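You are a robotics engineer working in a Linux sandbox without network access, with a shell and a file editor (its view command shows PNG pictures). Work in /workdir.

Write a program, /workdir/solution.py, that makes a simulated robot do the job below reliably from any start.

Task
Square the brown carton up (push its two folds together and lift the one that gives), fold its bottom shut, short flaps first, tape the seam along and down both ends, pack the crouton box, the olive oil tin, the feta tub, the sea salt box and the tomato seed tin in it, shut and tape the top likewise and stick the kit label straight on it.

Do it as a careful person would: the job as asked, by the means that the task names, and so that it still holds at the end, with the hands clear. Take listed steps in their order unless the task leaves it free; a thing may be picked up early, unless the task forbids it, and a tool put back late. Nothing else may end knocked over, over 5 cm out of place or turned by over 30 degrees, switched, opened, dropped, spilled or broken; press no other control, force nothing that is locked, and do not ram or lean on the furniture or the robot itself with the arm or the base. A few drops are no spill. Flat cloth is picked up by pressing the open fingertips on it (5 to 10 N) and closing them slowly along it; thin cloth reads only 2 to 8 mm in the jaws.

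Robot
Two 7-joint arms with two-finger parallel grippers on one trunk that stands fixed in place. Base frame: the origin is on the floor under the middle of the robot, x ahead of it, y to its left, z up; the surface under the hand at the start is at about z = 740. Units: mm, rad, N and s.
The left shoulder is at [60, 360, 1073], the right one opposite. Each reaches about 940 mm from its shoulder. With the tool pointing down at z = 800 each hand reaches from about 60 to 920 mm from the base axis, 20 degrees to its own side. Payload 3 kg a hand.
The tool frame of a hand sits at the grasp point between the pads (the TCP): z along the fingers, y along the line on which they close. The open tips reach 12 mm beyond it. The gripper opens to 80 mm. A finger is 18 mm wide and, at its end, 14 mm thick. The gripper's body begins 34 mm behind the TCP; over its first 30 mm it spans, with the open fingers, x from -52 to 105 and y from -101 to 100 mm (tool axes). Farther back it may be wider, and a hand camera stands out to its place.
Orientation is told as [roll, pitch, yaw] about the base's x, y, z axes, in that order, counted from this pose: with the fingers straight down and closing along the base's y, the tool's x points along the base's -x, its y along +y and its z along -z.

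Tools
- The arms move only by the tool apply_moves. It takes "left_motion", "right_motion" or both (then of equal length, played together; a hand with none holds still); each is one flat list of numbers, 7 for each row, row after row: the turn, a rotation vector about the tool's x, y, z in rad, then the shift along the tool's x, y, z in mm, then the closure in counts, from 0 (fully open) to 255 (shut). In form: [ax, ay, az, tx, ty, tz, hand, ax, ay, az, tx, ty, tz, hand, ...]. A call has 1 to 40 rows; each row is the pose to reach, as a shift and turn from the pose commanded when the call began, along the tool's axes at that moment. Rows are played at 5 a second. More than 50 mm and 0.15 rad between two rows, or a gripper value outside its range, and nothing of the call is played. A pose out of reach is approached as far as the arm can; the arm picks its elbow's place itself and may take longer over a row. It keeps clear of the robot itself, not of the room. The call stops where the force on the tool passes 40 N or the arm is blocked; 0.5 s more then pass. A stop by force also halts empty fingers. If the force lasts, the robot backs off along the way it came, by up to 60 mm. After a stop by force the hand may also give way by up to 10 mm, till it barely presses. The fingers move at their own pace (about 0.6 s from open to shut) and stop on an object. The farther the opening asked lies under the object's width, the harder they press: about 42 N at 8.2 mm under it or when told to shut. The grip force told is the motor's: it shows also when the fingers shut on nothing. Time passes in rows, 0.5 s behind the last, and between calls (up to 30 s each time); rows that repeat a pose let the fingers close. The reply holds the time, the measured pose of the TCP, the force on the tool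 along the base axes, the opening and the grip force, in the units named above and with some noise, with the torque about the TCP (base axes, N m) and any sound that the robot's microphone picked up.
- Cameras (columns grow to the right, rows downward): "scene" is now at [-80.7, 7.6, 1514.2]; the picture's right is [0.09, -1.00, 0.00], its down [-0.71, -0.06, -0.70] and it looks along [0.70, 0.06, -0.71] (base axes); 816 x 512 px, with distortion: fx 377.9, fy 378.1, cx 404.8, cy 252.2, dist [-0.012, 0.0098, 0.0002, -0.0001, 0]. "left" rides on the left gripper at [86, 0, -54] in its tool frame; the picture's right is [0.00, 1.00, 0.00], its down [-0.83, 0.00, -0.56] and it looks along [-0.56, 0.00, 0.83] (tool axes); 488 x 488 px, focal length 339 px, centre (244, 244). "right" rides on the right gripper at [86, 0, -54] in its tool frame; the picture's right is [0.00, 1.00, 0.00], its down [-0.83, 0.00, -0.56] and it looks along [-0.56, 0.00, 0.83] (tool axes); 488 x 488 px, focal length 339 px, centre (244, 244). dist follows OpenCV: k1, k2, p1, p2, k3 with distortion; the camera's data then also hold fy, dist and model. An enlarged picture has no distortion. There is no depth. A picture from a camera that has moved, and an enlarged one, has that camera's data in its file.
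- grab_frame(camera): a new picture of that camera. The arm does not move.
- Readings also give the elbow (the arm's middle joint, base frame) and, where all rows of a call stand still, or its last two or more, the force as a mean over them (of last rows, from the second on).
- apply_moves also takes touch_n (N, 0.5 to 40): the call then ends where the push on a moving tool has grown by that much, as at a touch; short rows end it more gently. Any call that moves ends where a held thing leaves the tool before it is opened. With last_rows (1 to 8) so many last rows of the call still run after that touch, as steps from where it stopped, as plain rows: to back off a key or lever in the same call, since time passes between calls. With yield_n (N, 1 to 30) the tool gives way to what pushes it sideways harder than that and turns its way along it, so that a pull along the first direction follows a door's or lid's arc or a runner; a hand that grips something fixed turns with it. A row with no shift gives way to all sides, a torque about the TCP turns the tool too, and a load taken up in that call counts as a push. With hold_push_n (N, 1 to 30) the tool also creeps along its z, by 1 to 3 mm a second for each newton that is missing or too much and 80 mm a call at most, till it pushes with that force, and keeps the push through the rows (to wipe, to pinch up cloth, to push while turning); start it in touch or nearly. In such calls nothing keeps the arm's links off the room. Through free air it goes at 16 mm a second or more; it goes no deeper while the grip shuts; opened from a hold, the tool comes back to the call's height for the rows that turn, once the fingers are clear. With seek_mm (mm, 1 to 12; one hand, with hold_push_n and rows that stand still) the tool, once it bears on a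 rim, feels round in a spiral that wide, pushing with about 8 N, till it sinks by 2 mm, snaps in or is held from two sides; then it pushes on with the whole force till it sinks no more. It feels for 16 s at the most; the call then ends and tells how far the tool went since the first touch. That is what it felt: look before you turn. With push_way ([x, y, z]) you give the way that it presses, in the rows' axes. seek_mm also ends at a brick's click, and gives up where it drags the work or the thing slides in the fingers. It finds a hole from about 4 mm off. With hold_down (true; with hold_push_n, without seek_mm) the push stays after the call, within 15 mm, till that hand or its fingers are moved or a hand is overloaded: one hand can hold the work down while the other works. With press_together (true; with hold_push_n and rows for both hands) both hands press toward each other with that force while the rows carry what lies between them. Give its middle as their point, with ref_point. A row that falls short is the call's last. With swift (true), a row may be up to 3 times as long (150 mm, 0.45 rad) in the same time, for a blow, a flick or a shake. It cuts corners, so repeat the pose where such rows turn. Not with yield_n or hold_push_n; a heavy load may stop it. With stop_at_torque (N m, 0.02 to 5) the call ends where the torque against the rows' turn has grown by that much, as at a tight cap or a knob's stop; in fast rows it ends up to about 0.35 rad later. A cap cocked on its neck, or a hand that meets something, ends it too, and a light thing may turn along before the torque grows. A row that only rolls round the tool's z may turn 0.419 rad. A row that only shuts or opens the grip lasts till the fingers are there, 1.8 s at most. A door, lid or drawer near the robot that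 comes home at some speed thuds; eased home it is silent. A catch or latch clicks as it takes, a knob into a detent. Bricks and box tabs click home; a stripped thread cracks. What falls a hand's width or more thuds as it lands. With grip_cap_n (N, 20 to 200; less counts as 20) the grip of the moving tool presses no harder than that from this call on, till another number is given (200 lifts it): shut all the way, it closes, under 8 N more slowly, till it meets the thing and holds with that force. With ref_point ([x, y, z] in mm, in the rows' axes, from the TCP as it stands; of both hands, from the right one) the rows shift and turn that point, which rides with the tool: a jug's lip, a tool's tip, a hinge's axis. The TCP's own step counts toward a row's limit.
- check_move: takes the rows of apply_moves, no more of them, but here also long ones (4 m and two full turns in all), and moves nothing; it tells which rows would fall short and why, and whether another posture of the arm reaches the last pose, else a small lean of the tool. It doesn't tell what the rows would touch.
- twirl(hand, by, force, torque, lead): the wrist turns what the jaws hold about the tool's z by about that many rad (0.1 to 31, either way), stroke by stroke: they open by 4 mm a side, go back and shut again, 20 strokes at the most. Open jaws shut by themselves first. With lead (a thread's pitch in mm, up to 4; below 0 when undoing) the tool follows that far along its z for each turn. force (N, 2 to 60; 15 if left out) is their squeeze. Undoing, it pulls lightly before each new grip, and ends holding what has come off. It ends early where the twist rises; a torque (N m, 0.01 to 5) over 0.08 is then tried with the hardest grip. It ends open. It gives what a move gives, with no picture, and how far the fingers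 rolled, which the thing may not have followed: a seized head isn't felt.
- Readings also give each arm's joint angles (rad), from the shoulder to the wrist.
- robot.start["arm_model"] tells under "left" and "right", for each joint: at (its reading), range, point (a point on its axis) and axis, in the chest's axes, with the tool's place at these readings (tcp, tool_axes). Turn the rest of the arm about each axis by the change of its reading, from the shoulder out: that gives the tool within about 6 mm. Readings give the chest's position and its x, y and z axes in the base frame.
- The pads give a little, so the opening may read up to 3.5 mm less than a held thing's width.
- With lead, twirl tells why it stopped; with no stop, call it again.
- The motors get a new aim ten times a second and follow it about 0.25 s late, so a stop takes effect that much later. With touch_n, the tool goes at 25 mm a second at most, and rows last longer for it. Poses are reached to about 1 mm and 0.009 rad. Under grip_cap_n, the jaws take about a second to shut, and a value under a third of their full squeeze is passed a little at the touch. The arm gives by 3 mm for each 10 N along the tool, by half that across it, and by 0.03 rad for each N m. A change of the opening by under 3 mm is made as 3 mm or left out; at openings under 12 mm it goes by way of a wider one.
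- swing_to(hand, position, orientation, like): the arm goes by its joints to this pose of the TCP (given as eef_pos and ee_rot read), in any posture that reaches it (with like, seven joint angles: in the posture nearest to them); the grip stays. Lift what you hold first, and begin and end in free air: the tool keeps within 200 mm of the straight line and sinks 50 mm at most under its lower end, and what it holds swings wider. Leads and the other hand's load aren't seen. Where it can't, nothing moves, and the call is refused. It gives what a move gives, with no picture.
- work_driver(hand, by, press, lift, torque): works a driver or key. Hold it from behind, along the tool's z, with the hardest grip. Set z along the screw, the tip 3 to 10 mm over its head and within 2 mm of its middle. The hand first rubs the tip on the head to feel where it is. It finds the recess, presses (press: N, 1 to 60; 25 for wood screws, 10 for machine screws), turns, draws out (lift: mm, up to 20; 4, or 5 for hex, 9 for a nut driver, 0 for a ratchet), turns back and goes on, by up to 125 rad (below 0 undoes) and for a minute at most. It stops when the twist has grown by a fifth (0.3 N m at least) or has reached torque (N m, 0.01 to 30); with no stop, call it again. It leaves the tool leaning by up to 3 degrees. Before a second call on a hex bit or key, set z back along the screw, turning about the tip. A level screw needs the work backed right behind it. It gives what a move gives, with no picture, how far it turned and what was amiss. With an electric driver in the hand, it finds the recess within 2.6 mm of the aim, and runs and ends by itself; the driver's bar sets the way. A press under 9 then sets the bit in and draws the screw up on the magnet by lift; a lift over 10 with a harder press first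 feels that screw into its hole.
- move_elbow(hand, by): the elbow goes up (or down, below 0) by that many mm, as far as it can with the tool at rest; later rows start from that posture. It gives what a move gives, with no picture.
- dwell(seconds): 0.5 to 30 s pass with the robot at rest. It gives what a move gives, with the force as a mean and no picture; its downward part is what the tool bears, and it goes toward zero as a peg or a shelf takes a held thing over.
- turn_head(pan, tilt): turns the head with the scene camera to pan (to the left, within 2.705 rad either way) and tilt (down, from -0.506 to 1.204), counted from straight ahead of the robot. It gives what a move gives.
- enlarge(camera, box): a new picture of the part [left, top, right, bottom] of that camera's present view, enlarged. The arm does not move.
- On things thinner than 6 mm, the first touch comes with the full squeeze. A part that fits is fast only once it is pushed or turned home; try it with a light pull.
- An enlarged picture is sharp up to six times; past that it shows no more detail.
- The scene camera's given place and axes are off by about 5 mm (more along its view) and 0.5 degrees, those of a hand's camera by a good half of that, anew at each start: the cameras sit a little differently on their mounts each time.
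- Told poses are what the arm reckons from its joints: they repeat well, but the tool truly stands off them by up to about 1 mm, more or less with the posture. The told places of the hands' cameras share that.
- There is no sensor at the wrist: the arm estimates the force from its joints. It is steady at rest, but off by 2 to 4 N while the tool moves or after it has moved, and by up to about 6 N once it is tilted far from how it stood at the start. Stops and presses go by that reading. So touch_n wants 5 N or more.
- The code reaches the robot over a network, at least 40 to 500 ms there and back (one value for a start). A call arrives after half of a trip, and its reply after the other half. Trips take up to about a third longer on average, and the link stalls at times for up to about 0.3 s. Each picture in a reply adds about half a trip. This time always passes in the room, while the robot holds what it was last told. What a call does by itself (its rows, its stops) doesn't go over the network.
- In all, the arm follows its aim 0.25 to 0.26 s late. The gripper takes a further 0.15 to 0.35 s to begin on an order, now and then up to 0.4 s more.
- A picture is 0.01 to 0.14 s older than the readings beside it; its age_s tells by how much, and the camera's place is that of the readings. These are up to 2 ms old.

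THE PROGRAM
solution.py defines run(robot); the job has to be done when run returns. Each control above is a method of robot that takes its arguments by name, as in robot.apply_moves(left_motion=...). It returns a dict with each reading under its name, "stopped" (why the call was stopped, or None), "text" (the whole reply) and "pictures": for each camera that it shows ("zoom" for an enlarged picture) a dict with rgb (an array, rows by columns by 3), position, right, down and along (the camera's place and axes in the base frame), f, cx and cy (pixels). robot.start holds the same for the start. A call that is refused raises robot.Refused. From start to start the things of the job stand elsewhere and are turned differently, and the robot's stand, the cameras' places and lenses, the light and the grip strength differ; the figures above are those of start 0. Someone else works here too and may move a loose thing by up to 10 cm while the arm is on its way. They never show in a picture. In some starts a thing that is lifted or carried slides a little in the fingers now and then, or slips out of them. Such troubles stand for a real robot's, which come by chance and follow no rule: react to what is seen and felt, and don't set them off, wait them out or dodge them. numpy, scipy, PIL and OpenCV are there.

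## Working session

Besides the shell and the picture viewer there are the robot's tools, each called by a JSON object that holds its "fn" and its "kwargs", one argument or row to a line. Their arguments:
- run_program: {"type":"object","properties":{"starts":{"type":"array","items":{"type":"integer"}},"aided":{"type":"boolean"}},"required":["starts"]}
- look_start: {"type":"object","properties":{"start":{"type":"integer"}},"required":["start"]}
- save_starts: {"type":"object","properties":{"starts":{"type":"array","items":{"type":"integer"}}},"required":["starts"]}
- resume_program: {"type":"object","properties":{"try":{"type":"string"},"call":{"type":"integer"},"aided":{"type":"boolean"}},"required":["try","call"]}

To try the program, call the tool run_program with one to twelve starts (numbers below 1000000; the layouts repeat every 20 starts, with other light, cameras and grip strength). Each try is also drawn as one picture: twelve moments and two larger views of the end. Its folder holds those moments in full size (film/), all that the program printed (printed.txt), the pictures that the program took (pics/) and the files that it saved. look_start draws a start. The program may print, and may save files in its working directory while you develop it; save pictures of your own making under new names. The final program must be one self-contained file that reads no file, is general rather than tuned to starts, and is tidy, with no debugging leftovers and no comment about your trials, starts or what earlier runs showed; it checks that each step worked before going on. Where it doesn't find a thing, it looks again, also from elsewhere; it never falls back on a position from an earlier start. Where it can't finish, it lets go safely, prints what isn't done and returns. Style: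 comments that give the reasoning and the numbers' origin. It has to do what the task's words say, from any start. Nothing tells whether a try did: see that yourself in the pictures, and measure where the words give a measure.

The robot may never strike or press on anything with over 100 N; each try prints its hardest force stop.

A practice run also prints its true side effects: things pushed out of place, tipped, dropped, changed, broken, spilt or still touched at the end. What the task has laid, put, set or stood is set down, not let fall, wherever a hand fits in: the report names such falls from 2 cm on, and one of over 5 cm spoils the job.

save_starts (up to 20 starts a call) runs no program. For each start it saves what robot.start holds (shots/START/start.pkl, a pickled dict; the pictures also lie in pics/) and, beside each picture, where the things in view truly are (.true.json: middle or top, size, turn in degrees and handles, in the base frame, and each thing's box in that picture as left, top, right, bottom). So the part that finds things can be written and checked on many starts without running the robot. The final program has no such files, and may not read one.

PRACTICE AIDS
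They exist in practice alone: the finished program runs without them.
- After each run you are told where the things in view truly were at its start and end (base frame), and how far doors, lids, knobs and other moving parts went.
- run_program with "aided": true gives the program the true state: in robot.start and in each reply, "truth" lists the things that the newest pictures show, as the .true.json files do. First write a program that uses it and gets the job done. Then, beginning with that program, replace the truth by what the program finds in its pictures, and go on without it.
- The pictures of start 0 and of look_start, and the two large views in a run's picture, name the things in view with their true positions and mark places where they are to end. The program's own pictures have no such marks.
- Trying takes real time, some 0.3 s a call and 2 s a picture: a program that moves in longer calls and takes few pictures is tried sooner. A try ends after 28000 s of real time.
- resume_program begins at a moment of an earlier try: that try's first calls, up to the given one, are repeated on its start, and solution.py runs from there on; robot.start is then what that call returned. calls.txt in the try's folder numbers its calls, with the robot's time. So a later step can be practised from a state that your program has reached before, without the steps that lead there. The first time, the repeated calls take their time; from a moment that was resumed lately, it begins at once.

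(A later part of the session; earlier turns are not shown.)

```bash
cd /workdir && ls && wc -l src/*.py && cat src/67_tape.py
```

```text
dev
final_v100.py.bak
pics
py
runs
shots
solution.py
src
start0
sv
x
    88 src/00_head.py
    45 src/05_box.py
   210 src/10_arm.py
   204 src/20_move.py
   168 src/30_view.py
    89 src/32_fit.py
   359 src/35_find.py
    43 src/38_eyes.py
   319 src/40_steps.py
   248 src/45_plan.py
   218 src/50_job.py
   131 src/55_goods.py
   116 src/60_erect.py
    69 src/65_shut.py
   304 src/67_tape.py
   127 src/70_pack.py
    82 src/75_label.py
    44 src/90_run.py
  2864 total


# ---------------------------------------------------------------------------------------------
# Taping

def lies_flat(gun):
    return gun[1][2, 2] > cos(8)


def gun_is_there(job, hand):
    """Look at the gun again from close by; tells whether it is still about where it was seen."""
    if lies_flat(job.seen['tape gun']):
        return job.look('tape gun', [hand]) < 25
    views = [job.eyes.hand(hand), job.eyes.scene(near(job.room.things['tape gun'][0].centre, 210))]
    gun, quality = fit_gun(job.seen['tape gun'], views, job.blocks('tape gun'))
    note('refit gun q%.2f' % quality)  # DEV
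    if quality < 0.4:
        job.find_again('tape gun', views)
        return False
    job.put('tape gun', gun)
    return True


def round_gun(grip, gun):
    """The open hand at a grip. A grip is told in the gun's axes, with the gun's width there as its opening."""
    return shifted(placed(grip, *gun), 0, grip[2] + 24)


def grasp_gun(job, hand, grip):
    """Tells whether the gun is in the hand."""
    def step():
        return round_gun(grip, job.seen['tape gun'])

    arms = job.arms
    try:
        job.go(**{hand: [shifted(back(step(), 70), 60 * Z), step()]})
        if not gun_is_there(job, hand):
            return False
        arms.move(25, **{hand: [back(step(), 70), back(step(), 30)]})
        touched = arms.move(touch=10, **{hand: [step()]})
    except Stopped as why:  # close to its shoulder the arm keeps more room than its geometry tells
        note('missed', hand, str(why)[:60])  # DEV
        job.missed.append((hand, step()))
        job.withdraw(str(why))
        return False
    if not touched:
        arms.jaws(cap=200, **{hand: 0})
        if abs(arms.opening(hand) - grip[2]) < 5:
            balls = np.c_[(GUN_BALLS[:, :3] - grip[0]) @ grip[1], GUN_BALLS[:, 3]]
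            job.hold(hand, 'tape gun', shifted(grip, 0, 0), balls)
            if not job.gun_taken:  # it goes back to where it is first taken, in case someone has moved it
                job.gun_home, job.gun_taken = job.seen['tape gun'], True
            arms.nudge(**{hand: 30 * Z})
            arms.nudge(25, **{hand: 80 * Z})
            return True
        arms.jaws(**{hand: step()[2]})
    arms.move(25, **{hand: [back(step(), 70)]})
    return False


def missed_before(job, hand, grip):
    step = round_gun(grip, job.seen['tape gun'])
    return any(h == hand and np.less(distance(step, missed), (15, 0.15)).all() for h, missed in job.missed)


def can_grip(job, hand, grip):
    """Whether the hand has room for this grip on the gun as it lies, and the arm can get there."""
    step, blocks = round_gun(grip, job.seen['tape gun']), job.blocks('tape gun')
    path = [shifted(back(step, 70), 60 * Z), back(step, 70), step]
    return (not missed_before(job, hand, grip) and gap_to(blocks, *path) > 5
            and hand_points(step)[:, 2].min() > TABLE + 2 and margin(blocks, **{hand: path}) > -0.04)


def fallen_grips(lies):
    """Grips on the handle of a gun that lies rolled by so many quarters."""
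    upright, unmoved = rx(-90 * lies), (np.zeros(3), np.eye(3))
    grips = [(HANDLE.at((x, 0, 0)) + 3 * upright[:, 2], upright @ ry(lean) @ DOWN @ rz(turned), 32 if lies % 2 else 22)
             for x in (36, 10) for lean in (0, -25, 25) for turned in (0, 180)]  # the plate reaches to 50
    return [grip for grip in grips if gap_to(gun_boxes(*unmoved), round_gun(grip, unmoved)) > 3]


def plan_carrying(job, hand, grip, roll):
    """A place near its home where the gun can be set down rolled by so much, and the steps there."""
    def way(place):
        return [placed(s, place * (1, 1, 0), rz(place[2])) for s in (shifted(step, 130 * Z), step, away)]

    gun = on_table(np.zeros(2), ry(10 * (roll != 0)) @ rx(roll))  # nose down, to give the hand room
    step = shifted(placed(grip, *gun), 0, 70)
    step = shifted(step, Z * max(0, TABLE + 8 - hand_points(step)[:, 2].min()))
    # From level jaws the handle would be taken along on the lower finger, so those turn down as they leave.
    away = back((step[0], rx(-70 * (roll == -95)) @ step[1], 70), 60)
    zone = underside([step, away], gun_boxes(*gun) + gun_boxes(*on_table(np.zeros(2), np.eye(3))))
    home = Box(job.gun_home[0] + job.gun_home[1] @ HANDLE.centre, job.gun_home[1], (0, 0, 0))
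    offsets = grid_of(range(-120, 241, 30), range(-120, 421, 30), range(-180, 180, 20))
    places = np.r_[home.centre[:2], home.yaw()] + offsets
    low = spread_out(zone[zone[:, 2] < TABLE + 120][::10], places)[..., :2]
    nearest = spread_out(gun[0] + GUN_BALLS[1:4, :3] @ gun[1].T, places)[..., 0].min(1)
    cost = (0.3 * norm(offsets) + 20 * np.maximum(0, job.room.front + 40 - nearest)
            + 10 * np.maximum(0, 30 - cKDTree(job.clutter[:, :2]).query(low)[0].min(1)))
    choice = job.round_about('tape gun').choose(places, cost, zone, lambda p: margin(**{hand: way(p)}))
    return choice, grip, way(choice.place)


def carry_gun(job):
    """Bring a fallen gun toward its home, and tip it from its back on its edge or from there on its plate.

    Tells whether there is a way to do that.
    """
    arms, frame = job.arms, job.seen['tape gun'][1]
    sides = [lies for lies in (0, 1, 3, 2) if (frame @ rx(-90 * lies))[2, 2] > cos(65)]
    for lies, hand in itertools.product(sides, HANDS[::-1]):
        roll = (0, 42, -95, -42)[lies]  # past its balance, which is at rolls of 54, -70 and -111 degrees
        grips = [grip for grip in fallen_grips(lies) if can_grip(job, hand, grip)]
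        plans = [plan for plan in (plan_carrying(job, hand, grip, roll) for grip in grips[:4]) if plan[0].cost < 600]
        note('carry gun', hand, lies, [(round(p[0].cost), _f(p[0].place), p[0].hinder) for p in plans])  # DEV
        if plans:
            break
    else:
        return False
    choice, grip, (high, step, away) = min(plans, key=lambda plan: plan[0].cost)
    clear_for(job, choice)
    if grasp_gun(job, hand, grip):
        arms.lift(TABLE + 200, hand)  # held behind its weight, the gun may nod
        job.go(**{hand: [shifted(s, 0, 0) for s in (high, step, away)]})
        arms.move(20, **{hand: [shifted(step, 30 * Z, 0)]})
        arms.move(6, touch=9, **{hand: [shifted(step, 0, 0)]})
        job.let_go(hand, 70)
        arms.ease(**{hand: [shifted(away, arms.aim[hand][0] - step[0])]})
        arms.ease(25, **{hand: [shifted(arms.aim[hand], 90 * Z)]})
    return True


def push_gun_over(job):
    """A gun on its edge would roll away if it were drawn. Pushed at the top of its roll, it falls on its plate."""
    arms, middle = job.arms, job.room.things['tape gun'][0].centre
    hand, way = hand_for(job.room.things['tape gun'][0]), -unit(job.seen['tape gun'][1][:, 2] * (1, 1, 0))
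    pushes = [[(middle + 35 * Z - 55 * way, axes(way * sin(lean) - Z * cos(lean), way) @ rz(turned), 12)]
              for lean in (25, 45) for turned in range(0, 360, 45)]
    step = easiest(hand, pushes, job.blocks())[0]
    high = shifted(back(step, 50), 50 * Z)
    note('push gun over', _f(step[0]), _f(step[1][:, 2], 1), '%.0f' % gap_to(job.blocks(), step))  # DEV
    job.go(**{hand: [high, step]})
    if gun_is_there(job, hand):
        job.remove('tape gun')
        arms.move(**{hand: [back(step, 50), step]})
        arms.move(6, **{hand: [shifted(step, 75 * way)]})
        arms.ease(25, **{hand: [step, high]})


def drag_gun(job):
    """Draw a gun that cannot be grasped by the top of its roll to where there is more room."""
    boxes, room = gun_boxes(*job.seen['tape gun']), job.round_about('tape gun')
    points, middle = np.concatenate([skin(box) for box in boxes]), boxes[0].centre
    top = np.r_[middle[:2], max(top_of(box) for box in boxes[:5]) + 12]
    hand = hand_for(boxes[0])

    def worth(by):
        reach = norm((middle + by - MIRROR[hand] @ SHOULDER)[:2])
        return (sum(min(room.gap(points + by * part), 70) for part in (0.3, 0.6, 1)) - 0.5 * abs(reach - 520)
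                - 3 * max(0, job.room.front + 90 - (middle + by)[0]) - 3 * max(0, abs((middle + by)[1]) - 460))

    by = max((rz(a) @ (110, 0, 0) for a in range(0, 360, 15)), key=worth)
    presses = [(top, rz(yaw) @ ry(lean) @ DOWN, 12) for lean in (0, -20) for yaw in range(-180, 180, 15)]
    path = easiest(hand, [[p, shifted(p, by)] for p in presses], room.blocks())
    note('drag gun', _f(top), _f(by))  # DEV
    job.go(**{hand: [shifted(path[0], 110 * Z)] + path})
    if gun_is_there(job, hand):
        drag(job.arms, 12, **{hand: path})
        job.remove('tape gun')


def take_gun(job):
    for _ in range(16):
        if 'tape gun' not in job.room.things:
            job.find_again('tape gun')
        note('gun', _f(job.seen['tape gun'][0] + job.seen['tape gun'][1] @ (-141.5, 49.5, 0)), _f(Rotation.from_matrix(job.seen['tape gun'][1]).as_euler('xyz', degrees=True)), 'true', *[_P.truth['green tape gun'][k] for k in ('centre', 'yaw', 'tilt')])  # DEV
        untouched = not job.gun_taken and not missed_before(job, 'right', GUN_GRIP)
        if lies_flat(job.seen['tape gun']) and (untouched or can_grip(job, 'right', GUN_GRIP)):
            if grasp_gun(job, 'right', GUN_GRIP):
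                return
            continue
        job.gun_taken = True
        if not carry_gun(job):
            (push_gun_over if abs(job.seen['tape gun'][1][2, 2]) < 0.6 else drag_gun)(job)
    raise Unfinished('cannot pick up the tape gun')


def put_gun_back(job):
    arms = job.arms
    if 'right' not in job.held:
        take_gun(job)
    step = placed(job.grip['right'], *job.gun_home)
    job.go(right=[shifted(step, 110 * Z), step])
    arms.move(25, right=[shifted(step, 40 * Z)])
    arms.move(6, right=[shifted(step, 8 * Z)])  # a gun that has tipped in the jaws lands 20 mm early
    arms.move(CREEP, right=[shifted(step, Z)])
    job.let_go('right', 42)
    job.put('tape gun', job.gun_home)
    arms.ease(25, right=[back(arms.aim['right'], 60), shifted(back(arms.aim['right'], 60), 60 * Z)])


def lay_tape(job):
    """Run the gun up the right end, along the seam and down the left end, and cut the tape."""
    def hold(c):
        """The left hand shuts both flaps with its open jaws, which leave the tape's lane free."""
        return [c.fingers_on(1, 0, 62, height, 64, 50) for height in (120, 60, 0)]

    def gun(y, height, angle):
        return placed(job.grip['right'], *c.gun(y, height, angle))

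    def roller():
        """Where the roller is aimed: along the seam, and above the top."""
        return ((gun_at(arms.aim['right'], job.grip['right'])[0] - c.origin) @ c.frame - 7.5 * Z)[1:]

    def tell(tag):  # DEV
        note(tag, _f(roller(), 1), 'F', _f(arms.force('right') @ c.frame), 'T', _f(arms.reading['right_torque'] @ c.frame, 1), '|', _f(arms.force('left') @ c.frame), arms.heard.count('rip'), 'snap' in arms.heard)  # DEV

    arms = job.arms
    if 'right' not in job.held:
        take_gun(job)
    c = job.come_to_carton(lambda c: {
        'right': [placed(job.grip['right'], *c.gun(*way)) for way in [(-175, 80, 5)] + TAPE_WAY], 'left': hold(c)})
    grip = find_gun_grip(job.views, arms.pose('right'), job.grip['right'])
    if grip is None:
        put_gun_back(job)
        raise Stopped('the gun does not sit right in the jaws')
    job.grip['right'] = grip
    true_gun()  # DEV
    arms.move(20, left=hold(c)[1:2])
    free = {'left': arms.force('left')}
    arms.move(7, left=hold(c)[2:])
    arms.press(20, 14, free, left=-Z)
    tell('held')  # DEV
    arms.move(25, right=[gun(-175, 80, 5), gun(-170, -45, 5)])
    arms.move(right=[gun(-150, -45, 5), gun(-144, -45, 5)])
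    # The roller, 12 mm in radius, presses with about 6 N when aimed 7 mm too deep. The arm's reading of
    # the force is too rough to go by alone; but the tape rips when it sticks, which it does from 4 N on.
    free, arms.heard = {'right': arms.force('right')}, ''
    for wall in range(-131, -118, 2):
        stuck = 'rip' in arms.heard
        arms.move(CREEP, right=[gun(wall, -45, 5)])
        if stuck:
            break
    tell('wall')  # DEV
    if 'rip' not in arms.heard:
        raise Stopped('the tape does not stick')
    corner = [gun(-END + (END + wall) * cos(a), -3 + 12.5 * sin(a), 5) for a in (0, 20, 45, 70, 90)]
    arms.move(6, right=corner + [gun(-105, 9.5, 5)])
    tell('corner')  # DEV
    arms.press(7, 6, free, right=-Z)
    top = roller()[1]
    tell('top')  # DEV
    arms.move(right=[gun(-20, top, 5)])
    # 100 mm of tape hold the flaps down.
    arms.nudge(6, left=12 * Z)
    arms.ease(FAST, left=[shifted(arms.aim['left'], c.frame @ (0, 110, 110))])
    job.stand_by('left')
    arms.move(right=[gun(112, top, 5)])
    tell('end')  # DEV
    # To roll down the end the gun must trail far over, and the left hand must hold the carton again.
    arms.move(right=[gun(112, 24, 5)] + [gun(112, 24, angle) for angle in np.linspace(5, -58, 9)])
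    holds = [c.steadying(height) for height in (70, 0, -8)]
    job.go(left=holds)
    arms.move(20, left=[shifted(holds[1], 10 * Z)])
    free = {'left': arms.force('left')}
    arms.move(CREEP, left=[holds[1]])
    arms.press(18, 11, free, left=-Z)
    tell('held')  # DEV
    # Pressed on while it rounds this corner, the roller would hook behind it.
    arms.move(5, right=[gun(118, 14, -58)] + [gun(END + 16 * sin(a), 16 * cos(a), -58) for a in (0, 30, 60, 90)]
              + [gun(END + 17, -14, -58)])
    # Pushed down the wall ahead of the hand, it would dig in and shove the carton. So it presses step by step.
    wall, deepest = END + 9, END + 1
    for height in (-14, -32, -47, -52, -TAIL):
        arms.move(6, right=[gun(wall + 9, roller()[1], -58), gun(wall + 9, height, -58)])
        arms.heard = ''
        for y in np.arange(wall + 1.5, deepest, -1.5):
            arms.move(CREEP, right=[gun(y, height, -58)])
            if 'rip' in arms.heard:
                wall, deepest = y, y - 3.5
                break
        tell('wall')  # DEV
    wall = roller()[0]
    for angle in range(-48, -27, 4):  # tipped up, the gun sets its blade on the tape
        arms.move(right=[gun(wall, -TAIL, angle)])
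        if 'snap' in arms.heard:
            break
    tell(angle)  # DEV
    job.carton = c.with_flaps(SHUT, True)
    arms.move(right=[gun(150, -TAIL, angle)])
    arms.ease(25, right=[gun(150, -50, -55), gun(148, 35, -55)], left=[shifted(holds[0], 30 * Z)])
    job.stand_by('left')
    arms.ease(30, right=[gun(100, 45, -50), gun(60, 45, 5), gun(-175, 70, 5)])


def tape(job):
    for _ in range(3):
        job.attempt(lay_tape)
        job.attempt(put_gun_back)
        c = job.look_at_carton(job.carton)
        DEBUG[:] = [0]; note('taped', _f(taped_share(job.views, c), 2), _f([d.min() for d in DEBUG[1:]], 2)); DEBUG.clear()  # DEV
        if c.taped and taped_share(job.views, c).min() > 0.7:
            return
    raise Unfinished('the tape does not hold all along')
```

```bash
cd /workdir && cat src/35_find.py
```

```text
# ---------------------------------------------------------------------------------------------
# The things of the job. Sizes were measured in pictures from several sides.

# Length, width and height; hue, its tolerance and the saturation that counts. Feta is white.
GOODS = {
    'crouton box': ((100, 54, 40), (39, 18, 0.42)),
    'olive oil tin': ((90, 50, 32), (95, 36, 0.2)),
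    'feta tub': ((70, 52, 36), None),
    'sea salt box': ((70, 46, 32), (211, 30, 0.2)),
    'tomato seed tin': ((60, 42, 22), (3, 18, 0.13)),
}
WHOLE_TABLE = (220, 900, -760, 760)


def near(xy, reach):
    return xy[0] - reach, xy[0] + reach, xy[1] - reach, xy[1] + reach


def line(*points):
    p = np.array(points, float)
    return np.stack([p[:-1], p[1:]], 1)


def ring(centre, radius, count):
    """A level circle as a polygon whose sides cut it evenly."""
    a = np.linspace(0, 360, count + 1)
    return line(*(np.array(centre) + radius / cos(180 / count) ** (2 / 3) * np.c_[cos(a), sin(a), 0 * a]))


def oblong(cells, middle, size):
    return (np.abs(cells - middle) - np.array(size) / 2).max(-1)


def match(layers, grid, reach, yaws, count=3):
    """The best places (x, y, yaw, score) for shapes that are filled and have a bare rim.

    layers: pairs of a map over the grid and a function that gives the distance from the shape.
    """
    step = grid[1, 0, 0] - grid[0, 0, 0]
    n = int((reach + 16) / step)
    cells = np.stack(np.meshgrid(*[np.arange(-n, n + 1) * step] * 2, indexing='ij'), -1)
    scores = np.zeros((len(yaws),) + grid.shape[:2], np.float32)
    for (i, yaw), (image, shape) in itertools.product(enumerate(yaws), layers):
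        out = shape(cells @ rz(yaw)[:2, :2])
        fill, rim = out < 0, (out > 4) & (out < 16)
        kernel = (fill / fill.sum() - rim / rim.sum()).astype(np.float32)
        scores[i] += cv2.filter2D(image, -1, kernel, borderType=cv2.BORDER_CONSTANT) / len(layers)
    best, turned, found = scores.max(0), scores.argmax(0), []
    for _ in range(count):
        i = np.unravel_index(best.argmax(), best.shape)
        found.append((*grid[i][:2], yaws[turned[i]], best[i]))
        best[norm(grid[..., :2] - grid[i][:2]) < 50] = -1
    return [f for f in found if f[3] > max(0.08, 0.25 * found[0][3])]


def best_fit(model, places, spread, views, others, least, turns=(0,), pitch=7.0):
    """The numbers (x, y, yaw) of the place where both colour and edges agree best, or None; and how well."""
    best, top = None, 0
    for place, extra in itertools.product(places, turns):
        x, quality = fit(model, np.add(place[:3], (0, 0, extra)), spread, views, others, pitch)
        filled = max(p[3] * (norm(x[:2] - p[:2]) < 40) for p in places)
        if DEBUG: DEBUG.append((quality, filled))  # DEV
        if quality > least and quality * min(filled / 0.2, 1) > top:
            best, top = x, quality * min(filled / 0.2, 1)
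    return best, top


DEBUG = []  # DEV


def good_model(size, foot):
    def model(x):
        # Edges are rounded by about 1 mm, and a frame is printed 2.5 mm inside the top's outline.
        box = standing(x, x[2], np.subtract(size, (1.6, 1.6, 0.4)), foot)
        frame = np.array([(1, 1), (1, -1), (-1, -1), (-1, 1), (1, 1)]) * (np.array(size[:2]) / 2 - 2.5)
        return np.concatenate([box.edges(), line(*box.at(np.c_[frame, [size[2] / 2] * 5]))]), [box]

    return model


def find_good(name, views, area, others=(), floor=TABLE):
    """The block of one of the goods, or None. It stands on whichever face, on the floor or on another of them.

    The block's second axis is the one to grasp it across. others: the blocks that can hide it. Those
    among them that are no bigger than the goods can bear it.
    """
    (length, width, height), hue = GOODS[name]
    bearers = [None]
    if floor > TABLE:
        bearers += [box for box in others if norm(box.half) < 62]
        if name == 'crouton box':
            hue = 29, 18, 0.65  # in the carton's brown light only its saturation tells it from the card
    best, top = None, 0
    on_side = (length, height, width) if length > 75 else (height, length, width)
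    for size in ((length, width, height), on_side, (height, width, length)):
        for bearer in bearers:
            foot = top_of(bearer) if bearer else floor
            grid = plane_grid(*(near(bearer.centre, 90) if bearer else area), 4.0, foot + size[2])
            # Its sides have its colour too. They smear the top's outline one way and the foot's the other way.
            image = sum(mean_of_views(views, grid - Z * down, (lambda v, p: colour(v, p, *hue)) if hue else whiteness,
                                      others) for down in (0, size[2] - 2)) / 2
            for box in others:
                image[box.distance(grid - Z * size[2] / 2) < -3] = 0
            places = match([(image, lambda c: oblong(c, 0, size[:2]))], grid, np.hypot(*size[:2]) / 2,
                           np.arange(0, 180, 10), 5)
            places = [p for p in places if floor == TABLE or p[3] > 0.2]  # the carton's shades pass for red
            # Glare on the top can shift the colour's middle, and a squat box can seem turned by a quarter.
            for spread in ((5, 5, 7), (10, 10, 9)):
                x, quality = best_fit(good_model(size, foot), places, spread, views, others, 0.48, (0, 90))
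                quality += 0.05 * (size[2] == height)  # it seldom lies otherwise than flat
                if x is not None and quality > top and (not bearer or bearer.distance(np.r_[x[:2], foot - 5]) < 5):
                    best, top = standing(x, x[2], size, foot), quality
                if quality > 0.67:
                    break
        if top > 0.67:
            break
    return best


# The flat carton in its own axes: the flaps for the bottom toward -x, the folds at y = +-206.5.
# Seen from above are a short wall (left of the slots at y = 35) and a long wall.
FLAT_EDGES = np.concatenate([
    line((-48, 206.5, 746), (48, 206.5, 746)), line((-48, -206.5, 752), (48, -206.5, 752)),
    *[line((55 * s, -202.6, 752.6), (137.3 * s, -202.6, 752.6), (137.3 * s, 33, 752.6), (55 * s, 33, 752.6))
      for s in (1, -1)],
    *[line((55 * s, 203, 747), (133.7 * s, 203, 747), (133.7 * s, 37, 752.6), (55 * s, 37, 752.6)) for s in (1, -1)]])


def flat_block(flat):
    return standing(flat, flat[2], (275, 413, 13))


def card(view, points):
    """Card is some 12 degrees yellower than the wood."""
    return colour(view, points, WOOD + 13, 9, 0.14)


def find_flat(views, area, others=()):
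    """Middle and yaw of the flat carton, or None."""
    grid = plane_grid(*area, 6.0, TABLE + 10)
    image = mean_of_views(views, grid, card, others)
    places = match([(image, lambda c: oblong(c, 0, (272, 410)))], grid, 250, np.arange(-90, 90, 4), 2)
    return best_fit(lambda x: (FLAT_EDGES @ rz(x[2]).T + [x[0], x[1], 0], []), places, (7, 7, 2.5), views, others,
                    0.5, pitch=12)[0]


# The tape gun lies on its side plate. Its axes: the origin in the middle of the roller, x from the
# handle to the roller, y toward the roll and the blade, z up from the plate.
GUN_LEVEL = TABLE + 29
ROLL = np.array([-105, 60.0])
HANDLE = Box((-230.5, 32.7, 0), np.eye(3), (129, 21, 30))
PLATE = np.array([(x, y, -29) for x, y in ((-180, 71), (-73, 71), (5, 2), (-1, -7), (-42, 4), (-180, 17), (-180, 71))])
GUN_TOP = np.concatenate([ring((*ROLL, 24.5), 37, 16), ring((*ROLL, 24.5), 54.3, 20), ring((0, 0, 26), 12.4, 8),
                          HANDLE.edges(False)])
GUN_BODY = np.concatenate([ring((*ROLL, z), radius, 18) for z in (-24.5, 24.5) for radius in (37, 54.3)]
                          + [ring((*ROLL, 29), 14, 8), ring((0, 0, 26), 12.4, 8), line(*PLATE)])
GUN_EDGES = np.concatenate([GUN_BODY, HANDLE.edges()])
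GUN_BOXES = [Box((*ROLL, 0), rz(a), (101, 42, 50)) for a in (0, 45, 90, 135)] + [
    Box((*ROLL, 0), np.eye(3), (28, 28, 58)), HANDLE,
    Box((-35, 15, 0), rz(-20), (100, 36, 54)), Box((-126, 44, -27), np.eye(3), (108, 54, 4)),
    Box((-107, 25, -27), rz(-5.6), (142, 30, 4)), Box((-61, 38, -27), rz(-42), (60, 34, 4))]
GUN_BALLS = np.array([[0, 0, 0, 35], [*ROLL, 0, 62], [-50, 25, 0, 45], [-220, 33, 0, 25], [-275, 33, 0, 25]])
# Roll and pitch of the ways in which it can come to rest: on its plate, its back, either edge and
# its blade or nose, with its handle over the table's edge, or leaning on something.
GUN_RESTS = ((0, 0), (180, -2), (90, -7), (-90, -21), (-90, 26), (-90, 49), (-90, -33),
             (45, -6), (135, -6), (-45, -17), (-135, -17))


def gun_boxes(origin, frame):
    return [Box(origin + frame @ b.centre, frame @ b.axes, 2 * b.half) for b in GUN_BOXES]


def on_table(xy, frame):
    """The gun's origin and axes with its handle over xy and its body on the table."""
    return np.r_[xy - (frame @ HANDLE.centre)[:2], TABLE - (GUN_BODY @ frame[2]).min()], frame


def mint(view, points):
    """The green of the gun's hub and handle."""
    return colour(view, points, 142, 36, 0.1)


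def gun_likeness(views, origins, frames, others=()):
    """0 to 1: the handle is green and the tape orange; one side shows the green hub, the other the grey plate."""
    def placed_points(points):
        return origins[:, None] + np.array(points, float) @ np.swapaxes(frames, 1, 2)

    handle = placed_points(HANDLE.at(np.outer(np.linspace(-58, 44, 8), X)))
    hub, tape = placed_points(ring((*ROLL, 25), 26, 8)[:, 0]), placed_points(ring((*ROLL, 0), 47, 12)[:7, 0])
    plate = placed_points([(x, y, -29) for x in (-170, -130, -85) for y in (25, 62)] + [(-55, 30, -29), (-25, 13, -29)])
    total, count = np.zeros((2, len(origins)))
    for v in views:
        facing = (unit(v.eye - hub.mean(1)) * frames[:, :, 2]).sum(1)[:, None]
        for points, weight, looks in ((hub, facing, mint(v, hub)), (plate, -facing, whiteness(v, plate, 0.1))):
            weight = np.maximum(weight, 0) * v.shows(points, others)
            total, count = total + (weight * looks).sum(1), count + weight.sum(1)
    orange = mean_of_views(views, tape, lambda v, p: colour(v, p, 30, 16, 0.25), others).mean(1)
    return (mean_of_views(views, handle, mint, others).mean(1) * (0.25 + 0.75 * (total + 0.5) / (count + 1))
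            * np.minimum(1, 0.4 + 2 * orange))


def gun_turned(gun, roll, pitch=0, yaw=0):
    """The gun turned about its own axes through the handle's front end."""
    frame = gun[1] @ rx(roll) @ ry(pitch) @ rz(yaw)
    return gun[0] + (gun[1] - frame) @ HANDLE.at(64 * X), frame


def fit_gun(gun, views, others, spread=(4, 4, 3, 5, 3, 3)):
    """Shift and turn the gun till it fits; gives its origin and axes, and how well it fits."""
    def moved(x):
        origin, frame = gun_turned(gun, *x[3:])
        return origin + x[:3], frame

    def model(x):
        origin, frame = moved(x)
        return origin + GUN_EDGES @ frame.T, gun_boxes(origin, frame)

    x, quality = fit(model, np.zeros(6), spread, views, others)
    origin, frame = moved(x)
    return (origin, frame), quality * min(1, gun_likeness(views, origin[None], frame[None], others)[0] / 0.7)


def gun_guesses(views, area, step=8.0):
    """For each way in which the gun can rest, the places where a green bar leads to a lump that is no wood."""
    def mean(volume, points, gun):
        cells = np.rint((gun[0] + points @ gun[1].T - TABLE * Z) / step).astype(int)
        return np.mean([np.roll(volume[np.clip(k, 0, len(grid) - 1)], (-i, -j), (0, 1)) for i, j, k in cells], 0)

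    def no_wood(view, points):
        return np.maximum(colour(view, points, 30, 16, 0.55), whiteness(view, points, 0.1))

    grid = np.array([plane_grid(*area, step, TABLE + z) for z in np.arange(0, 220, step)])
    green = mean_of_views(views, grid, mint)
    lump = green + mean_of_views(views, grid, no_wood)
    bar = HANDLE.at(np.outer(np.linspace(-54, 42, 5), X))
    beside = np.concatenate([bar[::2] + by for by in (34 * Y, -34 * Y, 38 * Z, -38 * Z)])
    body = np.r_[ring((*ROLL, 0), 38, 7)[:, 0], [(-50, 25, 0), (-25, 12, 0)]]
    for roll, pitch in GUN_RESTS:
        guns = [on_table(np.zeros(2), rz(yaw) @ ry(pitch) @ rx(roll)) for yaw in range(0, 360, 8)]
        worth = np.array([(mean(green, bar, g) - mean(green, beside, g)) * mean(lump, body, g) for g in guns])
        for _ in range(4):
            n, i, j = np.unravel_index(worth.argmax(), worth.shape)
            origin, frame = guns[n][0] + grid[0, i, j] * (1, 1, 0), guns[n][1]
            yield (origin, frame), worth[n, i, j] * gun_likeness(views, origin[None], frame[None])[0]
            worth[:, norm(grid[0] - grid[0, i, j]) < 60] = 0


def find_fallen_gun(views, area, others=()):
    """The origin and axes of a gun that may lie on its edge or its back, or lean on something; or None."""
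    def refit(fits, count, spread):
        return [fit_gun(gun, views, others, spread) for gun, _ in sorted(fits, key=lambda f: -f[1])[:count]]

    fits = refit(gun_guesses(views, np.add(area, (-60, 150, 0, 0))), 20, (7, 7, 5, 7, 4, 4))  # as far as the wall
    # The handle alone fits however the gun is rolled about it.
    fits += [fit_gun(gun_turned(gun, roll), views, others, (5, 5, 5, 9, 3, 3))
             for gun, _ in refit(fits, 2, (4, 4, 3, 5, 3, 3)) for roll in range(0, 360, 24)]
    for count, scale in ((5, 1.7), (3, 1.7), (2, 1.2), (2, 0.7)):
        fits = refit(fits, count, scale * np.array((4, 4, 3, 4, 3, 3)))
    if DEBUG: DEBUG.append(fits)  # DEV
    gun, quality = max(fits, key=lambda f: f[1], default=(None, 0))
    return gun if quality > 0.45 else None


def find_gun(views, area, others=()):
    """The gun's origin and axes, or None. Unless it has fallen, it lies on its plate."""
    grid = plane_grid(*area, 4.0, GUN_LEVEL + 20)
    image = mean_of_views(views, grid, mint, others)
    layers = [(image, lambda c: norm(c) - 37), (image, lambda c: oblong(c, HANDLE.centre[:2] - ROLL, (129, 22)))]

    def origin(x):
        return np.array([x[0], x[1], GUN_LEVEL]) - rz(x[2]) @ [*ROLL, 0]

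    def model(x):
        o, frame = origin(x), rz(x[2])
        return o + GUN_TOP @ frame.T, [Box(o + frame @ HANDLE.centre, frame, 2 * HANDLE.half)]

    x, quality = best_fit(model, match(layers, grid, 200, np.arange(-180, 180, 5), 2), (4, 4, 3), views, others, 0.45)
    gun = None if x is None else (origin(x), rz(x[2]))
    if quality > 0.58 or len(views) < 3:  # it takes pictures from several sides to tell how a fallen gun lies
        return gun
    return find_fallen_gun(views, area, others) or gun


# The label lies on its feeder, x from its free end to its green band; the feeder's middle is 26 mm
# along x from the label's.
LABEL_LEVEL = TABLE + 75
LABEL_EDGES = np.concatenate([line((35, 38.5, 0), (-57.5, 38.5, 0), (-57.5, -38.5, 0), (35, -38.5, 0), (35, 38.5, 0)),
                              line((35, 38.5, 0), (57.5, 38.5, 0), (57.5, -38.5, 0), (35, -38.5, 0))])


def find_label(views, area, others=()):
    """Middle and yaw of the label on its feeder, or None."""
    grid = plane_grid(*area, 4.0, LABEL_LEVEL)
    layers = [(mean_of_views(views, grid, whiteness, others), lambda c: oblong(c, (-11, 0), (92, 76))),
              (mean_of_views(views, grid, lambda v, p: colour(v, p, 112, 40, 0.15), others),
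               lambda c: oblong(c, (46, 0), (22, 76)))]
    return best_fit(lambda x: (LABEL_EDGES @ rz(x[2]).T + [x[0], x[1], LABEL_LEVEL], []),
                    match(layers, grid, 70, np.arange(-180, 180, 8)), (4, 4, 5), views, others, 0.5)[0]


def label_boxes(label):
    """The label, with the room under its free end, and its feeder."""
    return [standing(label, label[2], (116, 78, 76)),
            standing(label[:2] + (rz(label[2]) @ [26, 0, 0])[:2], label[2], (118, 120, 75))]


def find_front(views, others):
    """x of the table's front edge. The scene camera also sees the lower edge of the 30 mm top."""
    def model(x):
        top = Box((x[0] + 300, 0, TABLE - 15), rz(x[1]), (600, 1000, 30))
        return np.concatenate([line(top.at((-300, -450, z)), top.at((-300, 450, z))) for z in (-15, 15)]), [top]

    return max((fit(model, (x, 0), (12, 0.5), views, others, 25, (1, 0.2)) for x in range(220, 500, 40)),
               key=lambda f: f[1])[0][0]


def leaflet_box(x):
    """The leaflet is an A3 sheet that leans back by 27 degrees; x tells its foot's middle and its yaw."""
    frame = rz(x[2]) @ ry(27)
    return Box(np.r_[x[:2], TABLE + 2] + frame @ (60, 0, 148.5), frame, (120, 420, 297))


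def find_leaflet(views, front):
    """The block of the leaflet and its stand, or None."""
    def model(x):
        return line(*leaflet_box(x).at(np.array([(-1, 1, 1), (-1, 1, -1), (-1, -1, -1), (-1, -1, 1), (-1, 1, 1)])
                                       * (60, 210, 148.5))), []

    # From the robot's head the sheet covers the table behind its foot. The wall, as white, is 700 mm back.
    grid = plane_grid(front + 250, front + 620, -600, 600, 8.0, TABLE)
    image = mean_of_views([v for v in views if v.camera == 'scene'], grid, lambda v, p: whiteness(v, p, 0.2))
    places = match([(image, lambda c: oblong(c, (30, 0), (60, 440)))], grid, 230, np.arange(-21, 22, 3), 6)
    x = best_fit(model, places, (8, 12, 2), views, (), 0.4, pitch=15)[0]
    return None if x is None else leaflet_box(x)


def find_clutter(views, known, front):
    """Points over the things on the table that are no part of the job: no picture shows wood there."""
    grid = plane_grid(front + 20, 900, -850, 850, 5.0, TABLE)
    bare, seen = np.zeros((2,) + grid.shape[:2], bool)
    for v in views:
        shown = v.shows(grid)
        _, s, light = v.hsv(grid)
        bare |= shown & (colour(v, grid, WOOD + 1, 9, 0.12) > 0.8) & (s < 0.6) & (light > 0.2)
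        seen |= shown
    for box in known:
        bare |= box.distance(grid + Z) < 25
    return grid[::2, ::2][ndimage.binary_opening(seen & ~bare, np.ones((5, 5)))[::2, ::2]]


# For each thing: how to find it, the blocks that it fills, and how far it reaches from the first one.
THINGS = {
    'flat carton': (find_flat, lambda flat: [flat_block(flat)], 260),
    'tape gun': (find_gun, lambda gun: gun_boxes(*gun), 210),
    'kit label': (find_label, label_boxes, 80),
    **{name: (functools.partial(find_good, name), lambda box: [box], 70) for name in GOODS},
}
```

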